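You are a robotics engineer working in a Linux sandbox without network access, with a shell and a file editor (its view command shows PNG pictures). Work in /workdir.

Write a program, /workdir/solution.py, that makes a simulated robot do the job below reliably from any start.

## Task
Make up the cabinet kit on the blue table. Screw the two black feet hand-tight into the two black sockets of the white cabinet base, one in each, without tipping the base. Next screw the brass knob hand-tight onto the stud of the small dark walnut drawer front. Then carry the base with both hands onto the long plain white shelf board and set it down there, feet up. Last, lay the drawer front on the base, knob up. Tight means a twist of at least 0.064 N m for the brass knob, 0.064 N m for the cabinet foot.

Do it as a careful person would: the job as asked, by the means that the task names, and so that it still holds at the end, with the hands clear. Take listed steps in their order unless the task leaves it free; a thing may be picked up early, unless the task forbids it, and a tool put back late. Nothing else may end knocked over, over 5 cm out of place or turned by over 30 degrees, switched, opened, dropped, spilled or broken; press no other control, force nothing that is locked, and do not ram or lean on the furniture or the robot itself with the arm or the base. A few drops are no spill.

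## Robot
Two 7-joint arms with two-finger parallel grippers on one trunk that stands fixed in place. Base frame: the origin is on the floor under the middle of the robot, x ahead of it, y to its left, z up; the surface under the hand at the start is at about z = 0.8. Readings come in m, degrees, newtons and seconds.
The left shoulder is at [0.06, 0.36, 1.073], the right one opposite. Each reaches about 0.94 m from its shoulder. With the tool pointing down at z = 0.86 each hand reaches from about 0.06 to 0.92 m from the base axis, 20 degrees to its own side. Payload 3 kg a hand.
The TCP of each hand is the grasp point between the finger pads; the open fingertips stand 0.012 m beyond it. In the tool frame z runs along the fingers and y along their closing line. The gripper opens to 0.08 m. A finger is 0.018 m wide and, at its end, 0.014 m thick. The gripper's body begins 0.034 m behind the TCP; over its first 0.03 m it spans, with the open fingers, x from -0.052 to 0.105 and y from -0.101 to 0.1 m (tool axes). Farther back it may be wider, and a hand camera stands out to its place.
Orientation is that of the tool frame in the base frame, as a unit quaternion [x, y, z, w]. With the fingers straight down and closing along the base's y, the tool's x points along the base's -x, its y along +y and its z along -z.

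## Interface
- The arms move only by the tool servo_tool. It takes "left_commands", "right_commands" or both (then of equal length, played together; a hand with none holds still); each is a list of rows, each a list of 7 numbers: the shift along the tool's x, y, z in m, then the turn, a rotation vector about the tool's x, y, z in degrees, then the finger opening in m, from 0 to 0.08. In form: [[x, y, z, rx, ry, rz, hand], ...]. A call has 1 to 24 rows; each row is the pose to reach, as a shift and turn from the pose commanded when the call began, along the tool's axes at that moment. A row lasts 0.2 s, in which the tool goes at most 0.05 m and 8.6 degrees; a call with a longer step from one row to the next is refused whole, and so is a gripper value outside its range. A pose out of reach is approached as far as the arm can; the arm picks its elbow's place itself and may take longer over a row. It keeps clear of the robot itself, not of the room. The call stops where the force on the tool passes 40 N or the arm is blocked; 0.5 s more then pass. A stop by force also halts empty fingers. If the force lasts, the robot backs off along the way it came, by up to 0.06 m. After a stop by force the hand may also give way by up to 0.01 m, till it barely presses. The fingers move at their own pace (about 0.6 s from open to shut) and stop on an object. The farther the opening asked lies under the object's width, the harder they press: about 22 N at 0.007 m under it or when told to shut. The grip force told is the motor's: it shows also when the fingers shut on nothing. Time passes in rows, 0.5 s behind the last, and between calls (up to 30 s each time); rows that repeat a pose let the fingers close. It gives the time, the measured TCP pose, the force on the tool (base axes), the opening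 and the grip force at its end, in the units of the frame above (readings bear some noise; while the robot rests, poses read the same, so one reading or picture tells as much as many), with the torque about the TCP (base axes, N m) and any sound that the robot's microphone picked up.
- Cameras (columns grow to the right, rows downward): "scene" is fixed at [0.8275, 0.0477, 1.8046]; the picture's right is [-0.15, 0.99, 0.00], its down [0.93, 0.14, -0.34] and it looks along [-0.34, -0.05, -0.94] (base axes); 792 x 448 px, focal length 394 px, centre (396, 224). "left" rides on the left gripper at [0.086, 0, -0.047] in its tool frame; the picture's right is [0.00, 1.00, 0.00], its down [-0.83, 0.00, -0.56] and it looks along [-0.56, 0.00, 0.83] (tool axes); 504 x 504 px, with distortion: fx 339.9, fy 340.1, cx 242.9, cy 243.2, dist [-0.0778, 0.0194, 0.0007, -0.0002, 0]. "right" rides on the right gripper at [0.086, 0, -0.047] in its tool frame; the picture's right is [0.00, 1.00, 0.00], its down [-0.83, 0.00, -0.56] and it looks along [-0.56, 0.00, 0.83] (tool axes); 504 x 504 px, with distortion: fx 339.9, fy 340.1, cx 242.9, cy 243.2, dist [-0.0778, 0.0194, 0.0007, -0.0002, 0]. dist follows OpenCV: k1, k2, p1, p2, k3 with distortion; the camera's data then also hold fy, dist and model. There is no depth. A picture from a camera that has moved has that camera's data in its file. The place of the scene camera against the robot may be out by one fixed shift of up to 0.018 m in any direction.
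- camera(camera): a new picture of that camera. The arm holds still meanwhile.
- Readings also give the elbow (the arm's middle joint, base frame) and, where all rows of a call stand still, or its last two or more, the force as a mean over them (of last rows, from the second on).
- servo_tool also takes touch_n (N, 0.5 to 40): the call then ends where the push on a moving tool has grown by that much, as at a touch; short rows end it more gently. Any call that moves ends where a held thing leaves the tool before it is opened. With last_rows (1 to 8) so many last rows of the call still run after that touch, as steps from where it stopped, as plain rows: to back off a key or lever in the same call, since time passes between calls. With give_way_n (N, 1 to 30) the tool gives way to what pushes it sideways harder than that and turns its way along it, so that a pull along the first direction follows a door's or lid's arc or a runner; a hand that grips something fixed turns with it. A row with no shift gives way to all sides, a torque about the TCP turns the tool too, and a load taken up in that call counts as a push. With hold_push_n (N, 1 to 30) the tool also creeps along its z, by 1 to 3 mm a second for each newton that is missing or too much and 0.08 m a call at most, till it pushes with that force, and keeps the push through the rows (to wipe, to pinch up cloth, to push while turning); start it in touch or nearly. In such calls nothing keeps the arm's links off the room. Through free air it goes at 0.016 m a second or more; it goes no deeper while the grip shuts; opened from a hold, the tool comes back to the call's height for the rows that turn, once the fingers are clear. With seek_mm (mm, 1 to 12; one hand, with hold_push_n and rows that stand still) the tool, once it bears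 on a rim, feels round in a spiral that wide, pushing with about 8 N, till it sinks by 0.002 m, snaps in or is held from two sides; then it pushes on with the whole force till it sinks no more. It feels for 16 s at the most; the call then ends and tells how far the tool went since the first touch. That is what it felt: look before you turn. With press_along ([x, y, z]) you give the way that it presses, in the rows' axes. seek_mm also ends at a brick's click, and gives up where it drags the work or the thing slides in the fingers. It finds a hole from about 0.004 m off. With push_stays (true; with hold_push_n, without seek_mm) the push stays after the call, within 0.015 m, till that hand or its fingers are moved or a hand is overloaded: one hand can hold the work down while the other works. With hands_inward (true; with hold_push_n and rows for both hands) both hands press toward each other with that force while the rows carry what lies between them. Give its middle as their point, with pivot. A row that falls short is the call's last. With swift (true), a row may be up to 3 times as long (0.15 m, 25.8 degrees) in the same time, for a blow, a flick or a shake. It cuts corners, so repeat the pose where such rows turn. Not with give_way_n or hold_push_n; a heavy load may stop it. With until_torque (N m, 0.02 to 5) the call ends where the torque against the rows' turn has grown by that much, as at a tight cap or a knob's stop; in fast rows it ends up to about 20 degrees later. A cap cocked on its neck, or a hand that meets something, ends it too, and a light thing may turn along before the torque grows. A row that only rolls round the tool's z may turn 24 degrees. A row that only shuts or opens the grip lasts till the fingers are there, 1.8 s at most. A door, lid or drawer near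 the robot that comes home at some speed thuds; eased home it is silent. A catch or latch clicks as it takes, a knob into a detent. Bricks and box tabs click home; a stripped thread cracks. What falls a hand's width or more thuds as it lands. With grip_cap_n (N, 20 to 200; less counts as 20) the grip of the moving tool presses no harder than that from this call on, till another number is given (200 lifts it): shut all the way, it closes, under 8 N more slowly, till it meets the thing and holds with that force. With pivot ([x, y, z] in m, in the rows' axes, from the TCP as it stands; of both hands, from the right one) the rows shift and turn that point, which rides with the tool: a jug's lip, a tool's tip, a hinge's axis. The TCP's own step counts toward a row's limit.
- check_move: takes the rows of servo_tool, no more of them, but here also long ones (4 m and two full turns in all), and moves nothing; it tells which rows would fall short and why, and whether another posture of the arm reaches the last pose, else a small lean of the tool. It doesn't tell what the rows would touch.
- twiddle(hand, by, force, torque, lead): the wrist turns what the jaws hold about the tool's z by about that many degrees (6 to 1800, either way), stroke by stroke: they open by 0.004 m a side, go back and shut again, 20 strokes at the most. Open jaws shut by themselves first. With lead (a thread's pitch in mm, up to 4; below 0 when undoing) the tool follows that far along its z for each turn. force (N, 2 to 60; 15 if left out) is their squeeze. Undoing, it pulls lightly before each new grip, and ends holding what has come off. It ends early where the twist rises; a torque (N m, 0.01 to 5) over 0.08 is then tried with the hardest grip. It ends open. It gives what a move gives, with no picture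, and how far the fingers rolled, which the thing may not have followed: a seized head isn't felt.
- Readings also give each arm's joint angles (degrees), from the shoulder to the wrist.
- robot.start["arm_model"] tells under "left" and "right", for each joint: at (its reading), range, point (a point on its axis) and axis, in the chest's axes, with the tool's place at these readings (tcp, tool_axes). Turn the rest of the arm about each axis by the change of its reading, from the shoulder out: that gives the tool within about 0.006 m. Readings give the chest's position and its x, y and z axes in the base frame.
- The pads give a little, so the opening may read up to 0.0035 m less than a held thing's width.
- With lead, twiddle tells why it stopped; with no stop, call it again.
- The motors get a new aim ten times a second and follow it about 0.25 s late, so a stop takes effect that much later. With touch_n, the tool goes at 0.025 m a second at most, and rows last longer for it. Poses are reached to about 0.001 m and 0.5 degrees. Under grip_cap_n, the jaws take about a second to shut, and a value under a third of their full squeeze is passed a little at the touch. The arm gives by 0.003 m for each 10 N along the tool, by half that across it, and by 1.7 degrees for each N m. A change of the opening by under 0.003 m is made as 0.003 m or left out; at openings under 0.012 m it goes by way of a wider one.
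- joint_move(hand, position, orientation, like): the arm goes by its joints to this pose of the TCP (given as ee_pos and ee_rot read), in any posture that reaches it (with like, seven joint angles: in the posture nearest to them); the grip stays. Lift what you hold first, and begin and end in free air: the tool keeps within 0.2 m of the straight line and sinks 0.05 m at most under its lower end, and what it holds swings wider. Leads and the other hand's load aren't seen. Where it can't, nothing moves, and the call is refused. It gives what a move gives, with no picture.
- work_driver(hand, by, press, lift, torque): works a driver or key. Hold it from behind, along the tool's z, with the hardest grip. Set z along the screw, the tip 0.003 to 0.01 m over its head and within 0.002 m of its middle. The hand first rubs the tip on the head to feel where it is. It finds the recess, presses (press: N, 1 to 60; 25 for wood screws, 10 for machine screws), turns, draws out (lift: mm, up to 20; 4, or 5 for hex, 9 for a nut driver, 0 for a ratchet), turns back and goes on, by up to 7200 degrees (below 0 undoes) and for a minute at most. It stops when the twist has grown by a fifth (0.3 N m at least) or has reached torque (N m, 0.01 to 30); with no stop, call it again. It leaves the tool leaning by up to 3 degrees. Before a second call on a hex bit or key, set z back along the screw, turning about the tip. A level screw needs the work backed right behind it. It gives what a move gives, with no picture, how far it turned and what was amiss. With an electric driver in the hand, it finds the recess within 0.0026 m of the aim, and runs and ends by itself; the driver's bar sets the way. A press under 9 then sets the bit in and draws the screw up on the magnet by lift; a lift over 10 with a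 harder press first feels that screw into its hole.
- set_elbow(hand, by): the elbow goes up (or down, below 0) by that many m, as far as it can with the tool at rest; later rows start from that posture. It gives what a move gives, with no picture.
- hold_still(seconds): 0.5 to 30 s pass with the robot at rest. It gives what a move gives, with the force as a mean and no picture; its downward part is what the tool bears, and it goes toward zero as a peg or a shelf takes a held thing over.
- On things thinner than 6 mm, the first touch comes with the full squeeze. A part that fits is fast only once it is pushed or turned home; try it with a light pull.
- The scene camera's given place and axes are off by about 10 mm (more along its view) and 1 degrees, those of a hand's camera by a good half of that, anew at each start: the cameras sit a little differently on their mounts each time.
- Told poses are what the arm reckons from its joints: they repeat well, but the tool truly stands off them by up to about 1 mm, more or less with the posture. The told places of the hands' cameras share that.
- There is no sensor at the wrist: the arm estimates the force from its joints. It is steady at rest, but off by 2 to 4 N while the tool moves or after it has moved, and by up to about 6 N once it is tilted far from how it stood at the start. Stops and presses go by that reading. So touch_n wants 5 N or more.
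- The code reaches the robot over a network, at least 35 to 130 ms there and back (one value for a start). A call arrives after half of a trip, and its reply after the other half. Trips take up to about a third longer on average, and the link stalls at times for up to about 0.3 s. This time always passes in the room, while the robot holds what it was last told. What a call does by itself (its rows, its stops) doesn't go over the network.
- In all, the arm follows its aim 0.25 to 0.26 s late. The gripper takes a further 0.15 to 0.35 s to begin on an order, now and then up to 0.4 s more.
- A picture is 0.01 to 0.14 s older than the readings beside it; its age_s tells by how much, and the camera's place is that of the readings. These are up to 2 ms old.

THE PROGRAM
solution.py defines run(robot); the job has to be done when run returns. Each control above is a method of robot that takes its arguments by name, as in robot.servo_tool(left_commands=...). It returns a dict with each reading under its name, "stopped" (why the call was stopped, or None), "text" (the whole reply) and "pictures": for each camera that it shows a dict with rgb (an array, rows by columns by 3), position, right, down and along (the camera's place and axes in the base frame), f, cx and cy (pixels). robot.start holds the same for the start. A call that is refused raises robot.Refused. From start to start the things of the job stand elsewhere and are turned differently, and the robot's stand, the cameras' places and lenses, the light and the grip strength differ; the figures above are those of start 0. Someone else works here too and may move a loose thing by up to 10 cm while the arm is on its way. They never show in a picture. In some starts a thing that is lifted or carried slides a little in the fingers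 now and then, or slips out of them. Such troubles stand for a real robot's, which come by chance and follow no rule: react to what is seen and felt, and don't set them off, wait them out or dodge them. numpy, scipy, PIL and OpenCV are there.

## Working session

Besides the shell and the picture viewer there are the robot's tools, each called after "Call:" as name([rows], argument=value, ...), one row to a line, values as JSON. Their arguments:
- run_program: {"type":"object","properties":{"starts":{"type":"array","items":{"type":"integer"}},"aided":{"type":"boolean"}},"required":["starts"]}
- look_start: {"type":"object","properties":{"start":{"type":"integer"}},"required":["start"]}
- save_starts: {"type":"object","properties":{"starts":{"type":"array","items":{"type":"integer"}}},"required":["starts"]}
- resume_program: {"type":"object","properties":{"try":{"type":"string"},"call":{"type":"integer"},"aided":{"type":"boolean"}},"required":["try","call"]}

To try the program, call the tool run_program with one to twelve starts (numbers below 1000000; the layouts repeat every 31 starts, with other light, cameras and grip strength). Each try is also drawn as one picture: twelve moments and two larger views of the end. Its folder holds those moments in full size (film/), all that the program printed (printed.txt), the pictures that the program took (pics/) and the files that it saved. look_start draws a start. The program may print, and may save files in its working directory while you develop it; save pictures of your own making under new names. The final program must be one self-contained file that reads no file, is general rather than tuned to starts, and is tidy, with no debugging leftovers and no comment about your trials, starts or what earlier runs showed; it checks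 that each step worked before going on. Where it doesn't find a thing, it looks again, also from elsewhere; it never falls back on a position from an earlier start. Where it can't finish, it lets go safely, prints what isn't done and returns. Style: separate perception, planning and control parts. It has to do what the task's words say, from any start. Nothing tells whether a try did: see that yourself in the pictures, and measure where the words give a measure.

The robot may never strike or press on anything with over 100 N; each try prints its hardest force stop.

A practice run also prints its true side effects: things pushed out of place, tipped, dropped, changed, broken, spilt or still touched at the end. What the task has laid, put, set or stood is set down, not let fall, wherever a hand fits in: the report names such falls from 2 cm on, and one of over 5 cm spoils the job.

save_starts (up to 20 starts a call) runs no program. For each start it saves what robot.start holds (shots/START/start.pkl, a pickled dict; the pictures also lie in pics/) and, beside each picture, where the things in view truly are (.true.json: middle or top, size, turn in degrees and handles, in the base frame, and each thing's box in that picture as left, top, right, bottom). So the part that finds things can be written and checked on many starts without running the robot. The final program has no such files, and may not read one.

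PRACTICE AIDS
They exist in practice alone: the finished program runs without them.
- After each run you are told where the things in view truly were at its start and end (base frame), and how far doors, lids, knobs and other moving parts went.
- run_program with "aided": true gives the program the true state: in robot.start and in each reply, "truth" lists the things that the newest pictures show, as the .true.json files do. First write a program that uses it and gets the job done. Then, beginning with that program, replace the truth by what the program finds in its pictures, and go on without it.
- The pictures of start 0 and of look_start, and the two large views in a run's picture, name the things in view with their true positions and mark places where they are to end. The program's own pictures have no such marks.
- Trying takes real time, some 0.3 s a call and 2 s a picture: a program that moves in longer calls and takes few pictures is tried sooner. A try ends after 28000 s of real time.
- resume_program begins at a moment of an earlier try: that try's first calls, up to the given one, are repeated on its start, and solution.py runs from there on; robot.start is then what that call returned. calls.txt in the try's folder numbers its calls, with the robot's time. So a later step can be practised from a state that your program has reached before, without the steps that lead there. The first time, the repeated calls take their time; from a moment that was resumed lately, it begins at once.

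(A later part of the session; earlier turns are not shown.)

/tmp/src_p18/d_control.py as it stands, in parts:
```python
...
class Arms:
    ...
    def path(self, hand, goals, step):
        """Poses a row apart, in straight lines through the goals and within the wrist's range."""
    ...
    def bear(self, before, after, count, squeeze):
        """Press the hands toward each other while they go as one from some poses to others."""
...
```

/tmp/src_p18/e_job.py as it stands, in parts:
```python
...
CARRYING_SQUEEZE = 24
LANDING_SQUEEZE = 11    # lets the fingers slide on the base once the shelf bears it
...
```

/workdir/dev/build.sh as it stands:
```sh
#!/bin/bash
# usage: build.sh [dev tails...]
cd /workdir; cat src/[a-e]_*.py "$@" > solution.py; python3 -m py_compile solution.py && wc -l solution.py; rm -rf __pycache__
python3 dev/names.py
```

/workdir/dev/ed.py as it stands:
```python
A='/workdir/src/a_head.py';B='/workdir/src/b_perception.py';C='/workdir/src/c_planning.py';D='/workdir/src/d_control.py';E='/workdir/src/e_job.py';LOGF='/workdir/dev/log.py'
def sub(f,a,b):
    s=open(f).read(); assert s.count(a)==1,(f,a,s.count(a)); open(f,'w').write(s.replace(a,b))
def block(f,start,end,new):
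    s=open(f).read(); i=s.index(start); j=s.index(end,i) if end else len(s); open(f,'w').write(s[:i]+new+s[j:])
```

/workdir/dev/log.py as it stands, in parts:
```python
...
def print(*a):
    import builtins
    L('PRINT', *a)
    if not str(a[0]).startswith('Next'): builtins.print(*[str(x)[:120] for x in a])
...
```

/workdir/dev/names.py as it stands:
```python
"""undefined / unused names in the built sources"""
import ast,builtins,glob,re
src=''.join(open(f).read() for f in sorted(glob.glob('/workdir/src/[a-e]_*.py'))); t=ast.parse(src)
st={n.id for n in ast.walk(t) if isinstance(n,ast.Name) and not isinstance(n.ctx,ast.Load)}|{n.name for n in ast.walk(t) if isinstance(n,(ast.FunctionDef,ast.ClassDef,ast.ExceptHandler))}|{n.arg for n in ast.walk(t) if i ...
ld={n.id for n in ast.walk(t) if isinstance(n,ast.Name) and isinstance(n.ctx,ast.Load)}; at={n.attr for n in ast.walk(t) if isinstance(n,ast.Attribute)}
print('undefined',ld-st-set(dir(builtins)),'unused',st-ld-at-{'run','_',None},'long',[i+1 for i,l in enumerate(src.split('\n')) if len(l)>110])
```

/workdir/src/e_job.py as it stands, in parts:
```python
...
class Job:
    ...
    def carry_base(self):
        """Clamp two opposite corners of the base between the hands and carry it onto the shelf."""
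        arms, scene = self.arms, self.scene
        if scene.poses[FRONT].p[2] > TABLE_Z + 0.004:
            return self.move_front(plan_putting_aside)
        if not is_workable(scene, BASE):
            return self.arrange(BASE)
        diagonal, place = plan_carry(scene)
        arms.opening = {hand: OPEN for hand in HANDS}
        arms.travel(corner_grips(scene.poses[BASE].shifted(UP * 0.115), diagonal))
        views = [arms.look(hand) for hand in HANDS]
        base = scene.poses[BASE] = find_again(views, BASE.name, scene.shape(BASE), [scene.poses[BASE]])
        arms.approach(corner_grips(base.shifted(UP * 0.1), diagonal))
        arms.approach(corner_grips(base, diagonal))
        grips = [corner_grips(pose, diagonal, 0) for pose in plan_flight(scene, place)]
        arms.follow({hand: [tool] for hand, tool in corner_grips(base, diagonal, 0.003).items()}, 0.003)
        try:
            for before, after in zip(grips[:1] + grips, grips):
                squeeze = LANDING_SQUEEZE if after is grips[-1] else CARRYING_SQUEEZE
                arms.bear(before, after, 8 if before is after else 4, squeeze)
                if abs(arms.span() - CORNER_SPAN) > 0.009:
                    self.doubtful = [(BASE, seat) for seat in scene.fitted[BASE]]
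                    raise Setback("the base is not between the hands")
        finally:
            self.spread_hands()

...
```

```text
truly, parts that move: meter power button slides from 0 (shut) to 3 (open) mm: -0 at the start, -0 to -0 on the way, -0 at the end; driver direction slider slides from 0 (shut) to 20 (open) mm: 10 at the start, 10 to 10 on the way, 10 at the end; driver trigger slides from 0 (shut) to 8 (open) mm: -0 at the start, -0 to -0 on the way, -0 at the end; first nail slides from 0 (shut) to 20 (open) mm: 0 at the start, 0 to 0 on the way, 0 at the end; driver chuck turns from 0 (shut) to 360 (open) degrees: -0 at the start, -0 to -0 on the way, -0 at the end; third castor fork turns from 0 (shut) to 360 (open) degrees: 0 at the start, 0 to 0 on the way, 0 at the end; printer power button slides from 0 (shut) to 3 (open) mm: -0 at the start, -0 to -0 on the way, -0 at the end; third castor wheel turns from 0 (shut) to 360 (open) degrees: -0 at the start, -0 to -0 on the way, -0 at the end
Next: screw in a foot of the base.
The foot is tight: the base turns along.
Next: screw in a foot of the base.
The foot is tight: the base turns along.
Next: screw in a foot of the base.
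The foot is tight: the base turns along.
Next: screw in a knob of the drawer front.
The knob is tight: the drawer front turns along.
Next: carry the base onto the shelf.
Next: lay the drawer front on the base.
Setback: stopped in row 4 (left hand): the held thing left the tool; the commanded pose is now the measured one
Next: lay the drawer front on the base.
The job is done.

start 62232: the program ran to its end; ended at 430 s after 243 calls; force stops 1, the hardest at 40 N; side effects: none; picture: runs/058_start62232/film.png
truly, at the start (base frame, m): upturned cabinet base middle [0.7, -0.1, 0.815], turned 180.0 degrees; walnut drawer front middle [0.765, 0.216, 0.809], turned 84.0 degrees; white cabinet shelf middle [0.36, -0.139, 0.808], turned 92.0 degrees; brass knob middle [0.65, 0.1, 0.814], turned 90.0 degrees; meter power button middle [0.62, 0.315, 0.836], slid to -0.0 (shut 0.0, open 0.003); moisture meter middle [0.591, 0.315, 0.814], turned 90.0 degrees; cabinet foot middle [0.63, -0.3, 0.839], turned 90.0 degrees; nail batten middle [0.34, 0.32, 0.819], turned 92.0 degrees; driver direction slider middle [0.511, 0.466, 0.853], slid to 0.01 (shut 0.0, open 0.02); cordless driver battery middle [0.638, 0.47, 0.83], turned 90.0 degrees; cabinet foot middle [0.78, -0.3, 0.839], turned 90.0 degrees; cordless driver middle [0.53, 0.487, 0.83], turned 90.0 degrees; driver trigger middle [0.52, 0.505, 0.83], slid to -0.0 (shut 0.0, open 0.008)
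truly, at the end (base frame, m): upturned cabinet base middle [0.361, -0.139, 0.831], turned 93.0 degrees; walnut drawer front middle [0.362, -0.139, 0.843], turned 3.0 degrees; white cabinet shelf middle [0.36, -0.139, 0.808], turned 92.0 degrees; driver direction slider middle [0.511, 0.466, 0.853], slid to 0.01 (shut 0.0, open 0.02); cordless driver middle [0.53, 0.487, 0.83], turned 90.0 degrees; driver trigger middle [0.52, 0.505, 0.83], slid to -0.0 (shut 0.0, open 0.008); meter power button middle [0.62, 0.315, 0.836], slid to -0.0 (shut 0.0, open 0.003); cordless driver battery middle [0.638, 0.47, 0.83], turned 90.0 degrees; moisture meter middle [0.591, 0.315, 0.814], turned 90.0 degrees; driver chuck middle [0.475, 0.578, 0.83], turned to -0.0 degrees (shut 0.0, open 360.0); cabinet foot middle [0.365, -0.229, 0.885], turned -88.0 degrees; nail batten middle [0.34, 0.32, 0.819], turned 92.0 degrees; rubber mallet middle [0.255, 0.51, 0.829], turned -90.0 degrees; brass knob middle [0.362, -0.139, 0.866], turned -161.0 degrees; hammer middle [0.38, 0.62, 0.816], turned 90.0 degrees; fence lock lever middle [0.512, -0.815, 0.852], turned to -0.0 degrees (shut 0.0, open 70.0)
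truly, parts that move: meter power button slides from 0 (shut) to 3 (open) mm: -0 at the start, -0 to -0 on the way, -0 at the end; driver direction slider slides from 0 (shut) to 20 (open) mm: 10 at the start, 10 to 10 on the way, 10 at the end; driver trigger slides from 0 (shut) to 8 (open) mm: -0 at the start, -0 to -0 on the way, -0 at the end; first nail slides from 0 (shut) to 20 (open) mm: 0 at the start, 0 to 0 on the way, 0 at the end; second nail slides from 0 (shut) to 20 (open) mm: 0 at the start, 0 to 0 on the way, 0 at the end; driver chuck turns from 0 (shut) to 360 (open) degrees: -0 at the start, -0 to -0 on the way, -0 at the end; third castor fork turns from 0 (shut) to 360 (open) degrees: 0 at the start, 0 to 0 on the way, 0 at the end; third castor wheel turns from 0 (shut) to 360 (open) degrees: -0 at the start, -0 to -0 on the way, -0 at the end
Next: screw in a foot of the base.
The foot is tight: the base turns along.
Next: screw in a foot of the base.
The foot is tight: the base turns along.
Next: screw in a foot of the base.
The foot is tight: the base turns along.
Next: screw in a knob of the drawer front.
The knob is tight: the drawer front turns along.
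Next: carry the base onto the shelf.
Setback: stopped in row 4 (left hand): the force on the tool passed its limit at 40 N (the readings are from after the stop); the commanded pose is now the measured one
Next: lay the drawer front on the base.
The job is done.

start 62266: the program ran to its end; ended at 455 s after 257 calls; force stops 0; side effects: none; picture: runs/058_start62266/film.png
truly, at the start (base frame, m): upturned cabinet base middle [0.75, -0.05, 0.815], turned 180.0 degrees; walnut drawer front middle [0.813, 0.198, 0.809], turned 101.0 degrees; white cabinet shelf middle [0.4, -0.05, 0.808], turned 90.0 degrees; cabinet foot middle [0.68, -0.25, 0.839], turned 90.0 degrees; brass knob middle [0.7, 0.15, 0.814], turned 90.0 degrees; meter power button middle [0.67, 0.365, 0.836], slid to -0.0 (shut 0.0, open 0.003); moisture meter middle [0.641, 0.365, 0.814], turned 90.0 degrees; cabinet foot middle [0.83, -0.25, 0.839], turned 90.0 degrees; cordless driver battery middle [0.688, 0.52, 0.83], turned 90.0 degrees; nail batten middle [0.39, 0.37, 0.819], turned 92.0 degrees; cordless driver middle [0.58, 0.537, 0.83], turned 90.0 degrees
truly, at the end (base frame, m): upturned cabinet base middle [0.4, -0.049, 0.831], turned 90.0 degrees; walnut drawer front middle [0.402, -0.048, 0.843], turned 0.0 degrees; white cabinet shelf middle [0.4, -0.05, 0.808], turned 90.0 degrees; driver direction slider middle [0.561, 0.516, 0.853], slid to 0.01 (shut 0.0, open 0.02); first nail middle [0.392, 0.31, 0.854], slid to 0.0 (shut 0.0, open 0.02); nail batten middle [0.39, 0.37, 0.819], turned 92.0 degrees; cordless driver middle [0.58, 0.537, 0.83], turned 90.0 degrees; meter power button middle [0.67, 0.365, 0.836], slid to -0.0 (shut 0.0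, open 0.003); driver trigger middle [0.57, 0.555, 0.83], slid to -0.0 (shut 0.0, open 0.008); moisture meter middle [0.641, 0.365, 0.814], turned 90.0 degrees; rubber mallet middle [0.305, 0.56, 0.829], turned -90.0 degrees; cordless driver battery middle [0.688, 0.52, 0.83], turned 90.0 degrees; driver chuck middle [0.525, 0.628, 0.83], turned to -0.0 degrees (shut 0.0, open 360.0); cabinet foot middle [0.4, -0.139, 0.885], turned -72.0 degrees; fence lock lever middle [0.562, -0.765, 0.852], turned to -0.0 degrees (shut 0.0, open 70.0); cabinet foot middle [0.4, 0.041, 0.885], turned -162.0 degrees
truly, parts that move: meter power button slides from 0 (shut) to 3 (open) mm: -0 at the start, -0 to -0 on the way, -0 at the end; first nail slides from 0 (shut) to 20 (open) mm: 0 at the start, 0 to 0 on the way, 0 at the end; second nail slides from 0 (shut) to 20 (open) mm: 0 at the start, 0 to 0 on the way, 0 at the end; third castor fork turns from 0 (shut) to 360 (open) degrees: 0 at the start, 0 to 0 on the way, 0 at the end; third castor wheel turns from 0 (shut) to 360 (open) degrees: -0 at the start, -0 to -0 on the way, -0 at the end; fence lock lever turns from 0 (shut) to 70 (open) degrees: -0 at the start, -0 to -0 on the way, -0 at the end; table fence slides from 0 (shut) to 420 (open) mm: 0 at the start, 0 to 0 on the way, 0 at the end; driver direction slider slides from 0 (shut) to 20 (open) mm: 10 at the start, 10 to 10 on the way, 10 at the end
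Next: screw in a foot of the base.
The foot is tight: the base turns along.
Next: screw in a foot of the base.
The foot is tight: the base turns along.
Next: screw in a foot of the base.
The foot is tight: the base turns along.
Next: screw in a knob of the drawer front.
Next: screw in a knob of the drawer front.
The knob is tight: the drawer front turns along.
Next: carry the base onto the shelf.
Next: lay the drawer front on the base.
The job is done.

start 62300: the program ran to its end; ended at 437 s after 249 calls; force stops 0; side effects: none; picture: runs/058_start62300/film.png
truly, at the start (base frame, m): upturned cabinet base middle [0.754, -0.096, 0.815], turned 1.0 degrees; walnut drawer front middle [0.819, 0.209, 0.809], turned -49.0 degrees; white cabinet shelf middle [0.4, -0.05, 0.808], turned 90.0 degrees; cabinet foot middle [0.68, -0.25, 0.839], turned 90.0 degrees; brass knob middle [0.7, 0.15, 0.814], turned 90.0 degrees; meter power button middle [0.67, 0.365, 0.836], slid to -0.0 (shut 0.0, open 0.003); moisture meter middle [0.641, 0.365, 0.814], turned 90.0 degrees; cabinet foot middle [0.83, -0.25, 0.839], turned 90.0 degrees; nail batten middle [0.39, 0.37, 0.819], turned 92.0 degrees; cordless driver battery middle [0.688, 0.52, 0.83], turned 90.0 degrees; cordless driver middle [0.58, 0.537, 0.83], turned 90.0 degrees
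truly, at the end (base frame, m): upturned cabinet base middle [0.401, -0.047, 0.831], turned -90.0 degrees; walnut drawer front middle [0.401, -0.044, 0.843], turned 180.0 degrees; white cabinet shelf middle [0.4, -0.05, 0.808], turned 90.0 degrees; driver direction slider middle [0.561, 0.516, 0.853], slid to 0.01 (shut 0.0, open 0.02); first nail middle [0.392, 0.31, 0.854], slid to 0.0 (shut 0.0, open 0.02); nail batten middle [0.39, 0.37, 0.819], turned 92.0 degrees; cordless driver middle [0.58, 0.537, 0.83], turned 90.0 degrees; meter power button middle [0.67, 0.365, 0.836], slid to -0.0 (shut 0.0, open 0.003); driver trigger middle [0.57, 0.555, 0.83], slid to -0.0 (shut 0.0, open 0.008); moisture meter middle [0.641, 0.365, 0.814], turned 90.0 degrees; rubber mallet middle [0.305, 0.56, 0.829], turned -90.0 degrees; cordless driver battery middle [0.688, 0.52, 0.83], turned 90.0 degrees; cabinet foot middle [0.401, -0.137, 0.885], turned -79.0 degrees; cabinet foot middle [0.401, 0.043, 0.885], turned -168.0 degrees; table fence middle [0.585, -0.761, 0.82], slid to 0.0 (shut 0.0, open 0.42)
truly, parts that move: meter power button slides from 0 (shut) to 3 (open) mm: -0 at the start, -0 to -0 on the way, -0 at the end; first nail slides from 0 (shut) to 20 (open) mm: 0 at the start, 0 to 0 on the way, 0 at the end; second nail slides from 0 (shut) to 20 (open) mm: 0 at the start, 0 to 0 on the way, 0 at the end; third castor fork turns from 0 (shut) to 360 (open) degrees: 0 at the start, 0 to 0 on the way, 0 at the end; third castor wheel turns from 0 (shut) to 360 (open) degrees: -0 at the start, -0 to -0 on the way, -0 at the end; driver direction slider slides from 0 (shut) to 20 (open) mm: 10 at the start, 10 to 10 on the way, 10 at the end; driver trigger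 slides from 0 (shut) to 8 (open) mm: -0 at the start, -0 to -0 on the way, -0 at the end; table fence slides from 0 (shut) to 420 (open) mm: 0 at the start, 0 to 0 on the way, 0 at the end
Next: screw in a foot of the base.
The foot is tight: the base turns along.
Next: screw in a foot of the base.
The foot is tight: the base turns along.
Next: screw in a foot of the base.
The foot is tight: the base turns along.
Next: screw in a knob of the drawer front.
The knob is tight: the drawer front turns along.
Next: carry the base onto the shelf.
Next: lay the drawer front on the base.
The job is done.

start 62334: the program ran to its end; ended at 430 s after 246 calls; force stops 0; side effects: none; picture: runs/058_start62334/film.png
truly, at the start (base frame, m): upturned cabinet base middle [0.754, -0.076, 0.815], turned 173.0 degrees; walnut drawer front middle [0.819, 0.237, 0.809], turned -40.0 degrees; white cabinet shelf middle [0.4, -0.05, 0.808], turned 90.0 degrees; cabinet foot middle [0.68, -0.25, 0.839], turned 90.0 degrees; first nail middle [0.392, 0.31, 0.854], slid to 0.0 (shut 0.0, open 0.02); cabinet foot middle [0.83, -0.25, 0.839], turned 90.0 degrees; nail batten middle [0.39, 0.37, 0.819], turned 92.0 degrees; meter power button middle [0.67, 0.365, 0.836], slid to -0.0 (shut 0.0, open 0.003); moisture meter middle [0.641, 0.365, 0.814], turned 90.0 degrees; brass knob middle [0.7, 0.15, 0.814], turned 90.0 degrees; rubber mallet middle [0.305, 0.56, 0.829], turned -90.0 degrees; cordless driver middle [0.58, 0.537, 0.83], turned 90.0 degrees; cordless driver battery middle [0.688, 0.52, 0.83], turned 90.0 degrees
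truly, at the end (base frame, m): upturned cabinet base middle [0.401, -0.049, 0.831], turned 92.0 degrees; walnut drawer front middle [0.402, -0.05, 0.843], turned 1.0 degrees; white cabinet shelf middle [0.4, -0.05, 0.808], turned 90.0 degrees; first nail middle [0.392, 0.31, 0.854], slid to 0.0 (shut 0.0, open 0.02); nail batten middle [0.39, 0.37, 0.819], turned 92.0 degrees; cordless driver middle [0.58, 0.537, 0.83], turned 90.0 degrees; meter power button middle [0.67, 0.365, 0.836], slid to -0.0 (shut 0.0, open 0.003); moisture meter middle [0.641, 0.365, 0.814], turned 90.0 degrees; rubber mallet middle [0.305, 0.56, 0.829], turned -90.0 degrees; cordless driver battery middle [0.688, 0.52, 0.83], turned 90.0 degrees; cabinet foot middle [0.404, -0.139, 0.885], turned -85.0 degrees; cabinet foot middle [0.399, 0.041, 0.885], turned -156.0 degrees; table fence middle [0.585, -0.761, 0.82], slid to 0.0 (shut 0.0, open 0.42)
truly, parts that move: first nail slides from 0 (shut) to 20 (open) mm: 0 at the start, 0 to 0 on the way, 0 at the end; meter power button slides from 0 (shut) to 3 (open) mm: -0 at the start, -0 to -0 on the way, -0 at the end; second nail slides from 0 (shut) to 20 (open) mm: 0 at the start, 0 to 0 on the way, 0 at the end; third castor fork turns from 0 (shut) to 360 (open) degrees: 0 at the start, 0 to 0 on the way, 0 at the end; third castor wheel turns from 0 (shut) to 360 (open) degrees: -0 at the start, -0 to -0 on the way, -0 at the end; second castor fork turns from 0 (shut) to 360 (open) degrees: 0 at the start, 0 to 0 on the way, 0 at the end; second castor wheel turns from 0 (shut) to 360 (open) degrees: -0 at the start, -0 to -0 on the way, -0 at the end; table fence slides from 0 (shut) to 420 (open) mm: 0 at the start, 0 to 0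 on the way, 0 at the end
Next: screw in a foot of the base.
The foot is tight: the base turns along.
Next: screw in a foot of the base.
The foot is tight: the base turns along.
Next: screw in a foot of the base.
The foot is tight: the base turns along.
Next: screw in a knob of the drawer front.
The knob is tight: the drawer front turns along.
Next: carry the base onto the shelf.
Next: lay the drawer front on the base.
The job is done.

start 62369: the program ran to its end; ended at 437 s after 246 calls; force stops 0; side effects: none; picture: runs/058_start62369/film.png
truly, at the start (base frame, m): upturned cabinet base middle [0.7, 0.0, 0.815], turned -180.0 degrees; walnut drawer front middle [0.817, 0.251, 0.809], turned 114.0 degrees; white cabinet shelf middle [0.35, 0.0, 0.808], turned 90.0 degrees; cabinet foot middle [0.63, -0.2, 0.839], turned 90.0 degrees; cabinet foot middle [0.78, -0.2, 0.839], turned 90.0 degrees; brass knob middle [0.65, 0.2, 0.814], turned 90.0 degrees; meter power button middle [0.62, 0.415, 0.836], slid to -0.0 (shut 0.0, open 0.003); moisture meter middle [0.591, 0.415, 0.814], turned 90.0 degrees; driver direction slider middle [0.511, 0.566, 0.853], slid to 0.01 (shut 0.0, open 0.02); nail batten middle [0.34, 0.42, 0.819], turned 92.0 degrees; cordless driver battery middle [0.638, 0.57, 0.83], turned 90.0 degrees
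truly, at the end (base frame, m): upturned cabinet base middle [0.351, -0.06, 0.831], turned 90.0 degrees; walnut drawer front middle [0.353, -0.058, 0.843], turned 0.0 degrees; white cabinet shelf middle [0.35, 0.0, 0.808], turned 90.0 degrees; meter power button middle [0.62, 0.415, 0.836], slid to -0.0 (shut 0.0, open 0.003); driver direction slider middle [0.511, 0.566, 0.853], slid to 0.01 (shut 0.0, open 0.02); moisture meter middle [0.591, 0.415, 0.814], turned 90.0 degrees; nail batten middle [0.34, 0.42, 0.819], turned 92.0 degrees; cordless driver middle [0.53, 0.587, 0.83], turned 90.0 degrees; driver trigger middle [0.52, 0.605, 0.83], slid to -0.0 (shut 0.0, open 0.008); cordless driver battery middle [0.638, 0.57, 0.83], turned 90.0 degrees; rubber mallet middle [0.255, 0.61, 0.829], turned -90.0 degrees; cabinet foot middle [0.351, -0.15, 0.885], turned -82.0 degrees; driver chuck middle [0.475, 0.678, 0.83], turned to -0.0 degrees (shut 0.0, open 360.0); table fence middle [0.535, -0.711, 0.82], slid to 0.0 (shut 0.0, open 0.42); cabinet foot middle [0.35, 0.03, 0.885], turned -162.0 degrees
truly, parts that move: meter power button slides from 0 (shut) to 3 (open) mm: -0 at the start, -0 to -0 on the way, -0 at the end; driver direction slider slides from 0 (shut) to 20 (open) mm: 10 at the start, 10 to 10 on the way, 10 at the end; first nail slides from 0 (shut) to 20 (open) mm: 0 at the start, 0 to 0 on the way, 0 at the end; driver trigger slides from 0 (shut) to 8 (open) mm: -0 at the start, -0 to -0 on the way, -0 at the end; driver chuck turns from 0 (shut) to 360 (open) degrees: -0 at the start, -0 to -0 on the way, -0 at the end; third castor fork turns from 0 (shut) to 360 (open) degrees: 0 at the start, 0 to 0 on the way, 0 at the end; third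 castor wheel turns from 0 (shut) to 360 (open) degrees: -0 at the start, -0 to -0 on the way, -0 at the end; table fence slides from 0 (shut) to 420 (open) mm: 0 at the start, 0 to 0 on the way, 0 at the end
Next: screw in a foot of the base.
The foot is tight: the base turns along.
Next: screw in a foot of the base.
The foot is tight: the base turns along.
Next: screw in a foot of the base.
The foot is tight: the base turns along.
Next: screw in a knob of the drawer front.
The knob is tight: the drawer front turns along.
Next: carry the base onto the shelf.
Next: lay the drawer front on the base.
The job is done.
```

```bash
cd /workdir; grep -n -i -B14 -A3 'stopp\|force' runs/058_start62232/calls.txt | cut -c1-200; grep -n -i -B6 -A5 'stopp\|left the' runs/058_start62199/calls.txt | cut -c1-200; ls runs/058_start62232 runs/058_start62232/film
```

```text
runs/058_start62232:
calls.txt
film
film.png
pics
printed.txt
solution.py

runs/058_start62232/film:
00_0s.png
01_34s.png
02_54s.png
03_78s.png
04_107s.png
05_139s.png
06_170s.png
07_205s.png
08_254s.png
09_321s.png
10_377s.png
11_430s.png
```

View /workdir/runs/058_start62232/film.png

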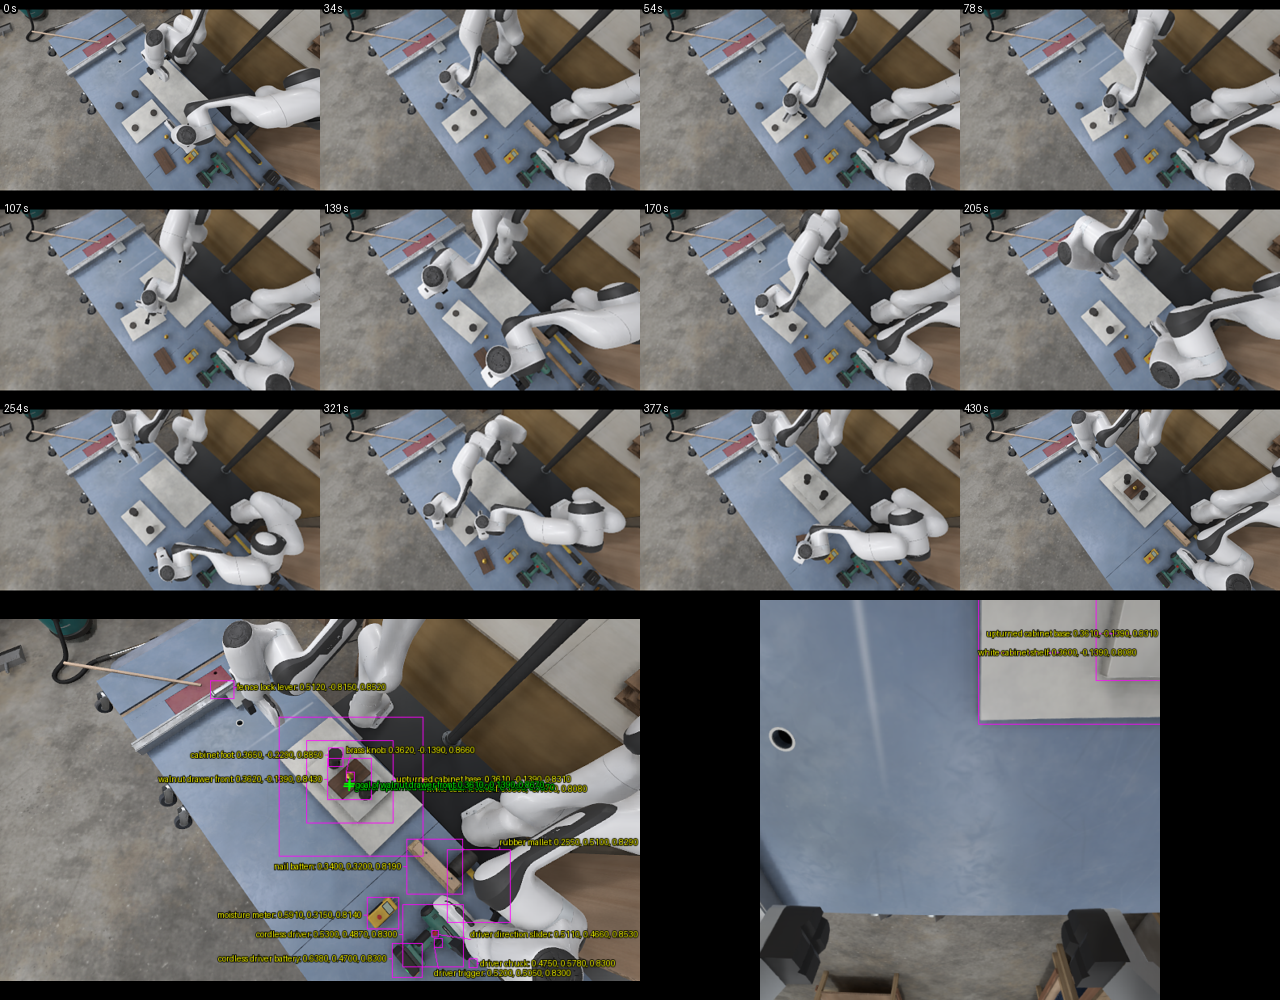

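```bash
cd /workdir && awk '$2>315 && $2<356' runs/058_start62232/calls.txt | paste - - - -; for r in 053_start111 053_start202 036_start143; do echo $r; grep span runs/$r/log.txt | sed 's/roll [^F]*F/F/g; s/Tz [^ ]* w [^ ]*//g' | tail -7 | cut -c1-190; done
```

```text
173 315.3 s servo_tool	174 316.5 s servo_tool	175 318.6 s servo_tool	176 320.0 s servo_tool
177 321.4 s servo_tool	178 322.7 s servo_tool	179 324.1 s servo_tool	180 325.4 s servo_tool
181 326.8 s servo_tool	182 328.1 s servo_tool	183 329.5 s servo_tool	184 330.8 s servo_tool
185 332.2 s servo_tool	186 333.6 s servo_tool	187 334.9 s servo_tool	188 336.4 s servo_tool
189 338.6 s servo_tool	190 342.2 s servo_tool	191 347.6 s servo_tool	192 349.3 s servo_tool
193 350.5 s servo_tool	194 350.5 s camera	195 350.6 s camera	196 352.6 s servo_tool
197 352.6 s camera	198 352.7 s camera		
053_start111
  [214] t 355.8 4 {'hold_push_n': 24} l [0.4592, 0.0624, 0.8525] F [-13.8, 21.2, -4.5]  r [0.6188, -0.1878, 0.853] F [12.3, -20.5, -5.1]  span 0.2968 
  [215] t 357.2 4 {'hold_push_n': 24} l [0.4119, 0.0654, 0.8527] F [-15.4, 20.6, -3.9]  r [0.5743, -0.1833, 0.8526] F [13.2, -20.0, -5.0]  span 0.2970 
  [216] t 358.5 4 {'hold_push_n': 24} l [0.3648, 0.0689, 0.8516] F [-14.6, 22.8, -5.8]  r [0.5307, -0.1771, 0.8529] F [13.8, -20.0, -5.7]  span 0.2967 
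  [217] t 359.9 4 {'hold_push_n': 24} l [0.3174, 0.0723, 0.8523] F [-15.0, 20.1, -5.4]  r [0.4861, -0.172, 0.8521] F [12.0, -19.4, -6.8]  span 0.2969 
  [218] t 361.2 4 {'hold_push_n': 24} l [0.316, 0.0715, 0.8455] F [-12.7, 21.6, -4.6]  r [0.4852, -0.1727, 0.845] F [11.5, -19.7, -4.9]  span 0.2971 
  [219] t 362.6 4 {'hold_push_n': 24} l [0.3169, 0.0725, 0.836] F [-12.4, 20.7, -3.7]  r [0.4858, -0.1718, 0.8361] F [12.1, -19.4, -3.4]  span 0.2970 
  [220] t 363.9 4 {'hold_push_n': 11} l [0.3169, 0.0717, 0.8332] F [-7.9, 11.0, -5.2]  r [0.4865, -0.1721, 0.8331] F [3.6, -9.1, 3.5]  span 0.2970 
053_start202
  [191] t 315.9 4 {'hold_push_n': 24} l [0.4787, 0.0109, 0.8525] F [-9.3, 24.1, -4.5]  r [0.5833, -0.2655, 0.8523] F [10.2, -23.9, -5.6]  span 0.2955 
  [192] t 317.2 4 {'hold_push_n': 24} l [0.4269, 0.0075, 0.8528] F [-7.1, 24.3, -5.4]  r [0.5372, -0.267, 0.8519] F [8.7, -24.1, -4.0]  span 0.2958 
  [193] t 318.5 4 {'hold_push_n': 24} l [0.3772, 0.0037, 0.8535] F [-8.7, 24.7, -6.2]  r [0.4918, -0.2691, 0.8539] F [9.0, -24.5, -3.7]  span 0.2959 
  [194] t 319.9 4 {'hold_push_n': 24} l [0.3256, -0.0011, 0.8527] F [-7.4, 26.3, -6.7]  r [0.4456, -0.2715, 0.8526] F [9.8, -23.8, -4.2]  span 0.2958 
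  [195] t 321.2 4 {'hold_push_n': 24} l [0.3258, -0.0015, 0.8442] F [-7.5, 21.6, -5.3]  r [0.4459, -0.2718, 0.8448] F [8.4, -21.1, -4.5]  span 0.2958 
  [196] t 322.5 4 {'hold_push_n': 24} l [0.3254, -0.0005, 0.8358] F [-7.3, 23.6, -6.6]  r [0.446, -0.2707, 0.8359] F [8.6, -21.7, -4.4]  span 0.2959 
  [197] t 323.9 4 {'hold_push_n': 11} l [0.3256, -0.0011, 0.8341] F [-3.8, 15.1, -0.3]  r [0.4459, -0.2716, 0.833] F [4.1, -10.4, 1.6]  span 0.2960 
036_start143
  [160] t 312.7 4 {'hold_push_n': 24} l [0.4036, 0.0912, 0.8532] F [-12.5, 22.3, -4.5]  r [0.563, -0.16, 0.8534] F [13.5, -20.8, -4.1]  span 0.2975 
  [161] t 314.1 4 {'hold_push_n': 24} l [0.3575, 0.0818, 0.8509] F [-11.8, 22.0, -2.9]  r [0.5199, -0.1677, 0.8523] F [13.2, -22.6, -2.9]  span 0.2977 
  [162] t 315.5 4 {'hold_push_n': 24} l [0.3119, 0.073, 0.8536] F [-11.4, 22.5, -4.2]  r [0.4778, -0.1736, 0.854] F [12.7, -22.2, -4.8]  span 0.2972 
  [163] t 316.8 4 {'hold_push_n': 24} l [0.2667, 0.0646, 0.8532] F [-11.1, 20.5, -4.3]  r [0.435, -0.1808, 0.8525] F [13.8, -20.4, -4.3]  span 0.2976 
  [164] t 318.2 4 {'hold_push_n': 24} l [0.2653, 0.0631, 0.8446] F [-11.3, 20.7, -3.0]  r [0.4338, -0.182, 0.8437] F [12.3, -21.6, -3.3]  span 0.2974 
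  [165] t 319.6 4 {'hold_push_n': 24} l [0.2665, 0.0642, 0.8355] F [-10.9, 19.5, -3.5]  r [0.435, -0.1809, 0.8367] F [12.0, -20.6, -5.3]  span 0.2974 
  [166] t 321.0 4 {'hold_push_n': 11} l [0.2651, 0.0635, 0.8336] F [-6.0, 10.2, -0.9]  r [0.4341, -0.1814, 0.8327] F [4.1, -11.3, 2.7]  span 0.2976 
```

```bash
cd /workdir && cat > solution.py <<'E'
def run(robot):
    s = robot.start
    print({k: s[k] for k in s if any(w in k for w in ('time', 'ee_pos', 'ft_force', 'stopped', 'joint a'))})
E
```

```text
(no output)
```

Call:
resume_program(try="058_start62232", call=188)

```text
start 62232: the program ran to its end; ended at 336 s after 0 calls; force stops 1, the hardest at 40 N; side effects: foot panel is still touched; picture: runs/059_start62232/film.png
truly, at the start (base frame, m): upturned cabinet base middle [0.7, -0.1, 0.815], turned 180.0 degrees; walnut drawer front middle [0.765, 0.216, 0.809], turned 84.0 degrees; white cabinet shelf middle [0.36, -0.139, 0.808], turned 92.0 degrees; brass knob middle [0.65, 0.1, 0.814], turned 90.0 degrees; meter power button middle [0.62, 0.315, 0.836], slid to -0.0 (shut 0.0, open 0.003); moisture meter middle [0.591, 0.315, 0.814], turned 90.0 degrees; cabinet foot middle [0.63, -0.3, 0.839], turned 90.0 degrees; nail batten middle [0.34, 0.32, 0.819], turned 92.0 degrees; driver direction slider middle [0.511, 0.466, 0.853], slid to 0.01 (shut 0.0, open 0.02); cordless driver battery middle [0.638, 0.47, 0.83], turned 90.0 degrees; cabinet foot middle [0.78, -0.3, 0.839], turned 90.0 degrees; cordless driver middle [0.53, 0.487, 0.83], turned 90.0 degrees; driver trigger middle [0.52, 0.505, 0.83], slid to -0.0 (shut 0.0, open 0.008)
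truly, at the end (base frame, m): upturned cabinet base middle [0.361, -0.139, 0.831], turned 93.0 degrees; walnut drawer front middle [0.766, 0.215, 0.809], turned 76.0 degrees; white cabinet shelf middle [0.36, -0.139, 0.808], turned 92.0 degrees; cabinet foot middle [0.356, -0.049, 0.885], turned -157.0 degrees; cabinet foot middle [0.365, -0.229, 0.885], turned -88.0 degrees; nail batten middle [0.34, 0.32, 0.819], turned 92.0 degrees; rubber mallet middle [0.255, 0.51, 0.829], turned -90.0 degrees
truly, parts that move: meter power button slides from 0 (shut) to 3 (open) mm: -0 at the start, -0 to -0 on the way, -0 at the end; driver direction slider slides from 0 (shut) to 20 (open) mm: 10 at the start, 10 to 10 on the way, 10 at the end; driver trigger slides from 0 (shut) to 8 (open) mm: -0 at the start, -0 to -0 on the way, -0 at the end; driver chuck turns from 0 (shut) to 360 (open) degrees: -0 at the start, -0 to -0 on the way, -0 at the end; third castor fork turns from 0 (shut) to 360 (open) degrees: 0 at the start, 0 to 0 on the way, 0 at the end; third castor wheel turns from 0 (shut) to 360 (open) degrees: -0 at the start, -0 to -0 on the way, -0 at the end; fence lock lever turns from 0 (shut) to 70 (open) degrees: -0 at the start, -0 to -0 on the way, -0 at the end; second castor fork turns from 0 (shut) to 360 (open) degrees: 0 at the start, 0 to 0 on the way, 0 at the end
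{'stopped': 'stopped in row 4 (left hand): the force on the tool passed its limit at 40 N (the readings are from after the stop); the commanded pose is now the measured one', 'time': 336.4, 'left_ee_pos': [0.2693, -0.0209, 0.8344], 'left_ft_force': [-1.8, -1.9, -1.2], 'left_joint angles': [12.0, 14.2, 44.8, 148.5, -24.5, 23.7, 46.6], 'right_ee_pos': [0.4509, -0.2572, 0.8334], 'right_ft_force': [-0.9, -1.0, 0.4], 'right_joint angles': [9.8, 6.2, 4.6, 155.3, -1.7, 18.5, -131.4], 'stopped in row 4 (left hand)': 'the force on the tool passed its limit at 40 N (the readings are from after the stop); the commanded pose is now the measured one'}
```

```bash
cd /workdir && dev/build.sh; cmp solution.py /tmp/final_c.py && echo same
```

```text
1998 solution.py
undefined set() unused {'__matmul__', '__post_init__', '__init__'} long []
same
```

```bash
cd /workdir && cat > /tmp/e.py <<'E'
import sys; sys.path.insert(0,'/workdir/dev')
from ed import *
sub(E,'''                squeeze = LANDING_SQUEEZE if after is grips[-1] else CARRYING_SQUEEZE
                arms.bear(before, after, 8 if before is after else 4, squeeze)
''','''                squeeze = LANDING_SQUEEZE if after is grips[-1] else CARRYING_SQUEEZE
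                arms.bear(before, after, 8 if after is grips[0] or after is grips[-1] else 4, squeeze)
''')
E
python3 /tmp/e.py; dev/build.sh dev/log.py
```

```text
2109 solution.py
undefined set() unused {'__matmul__', '__init__', '__post_init__'} long []
```

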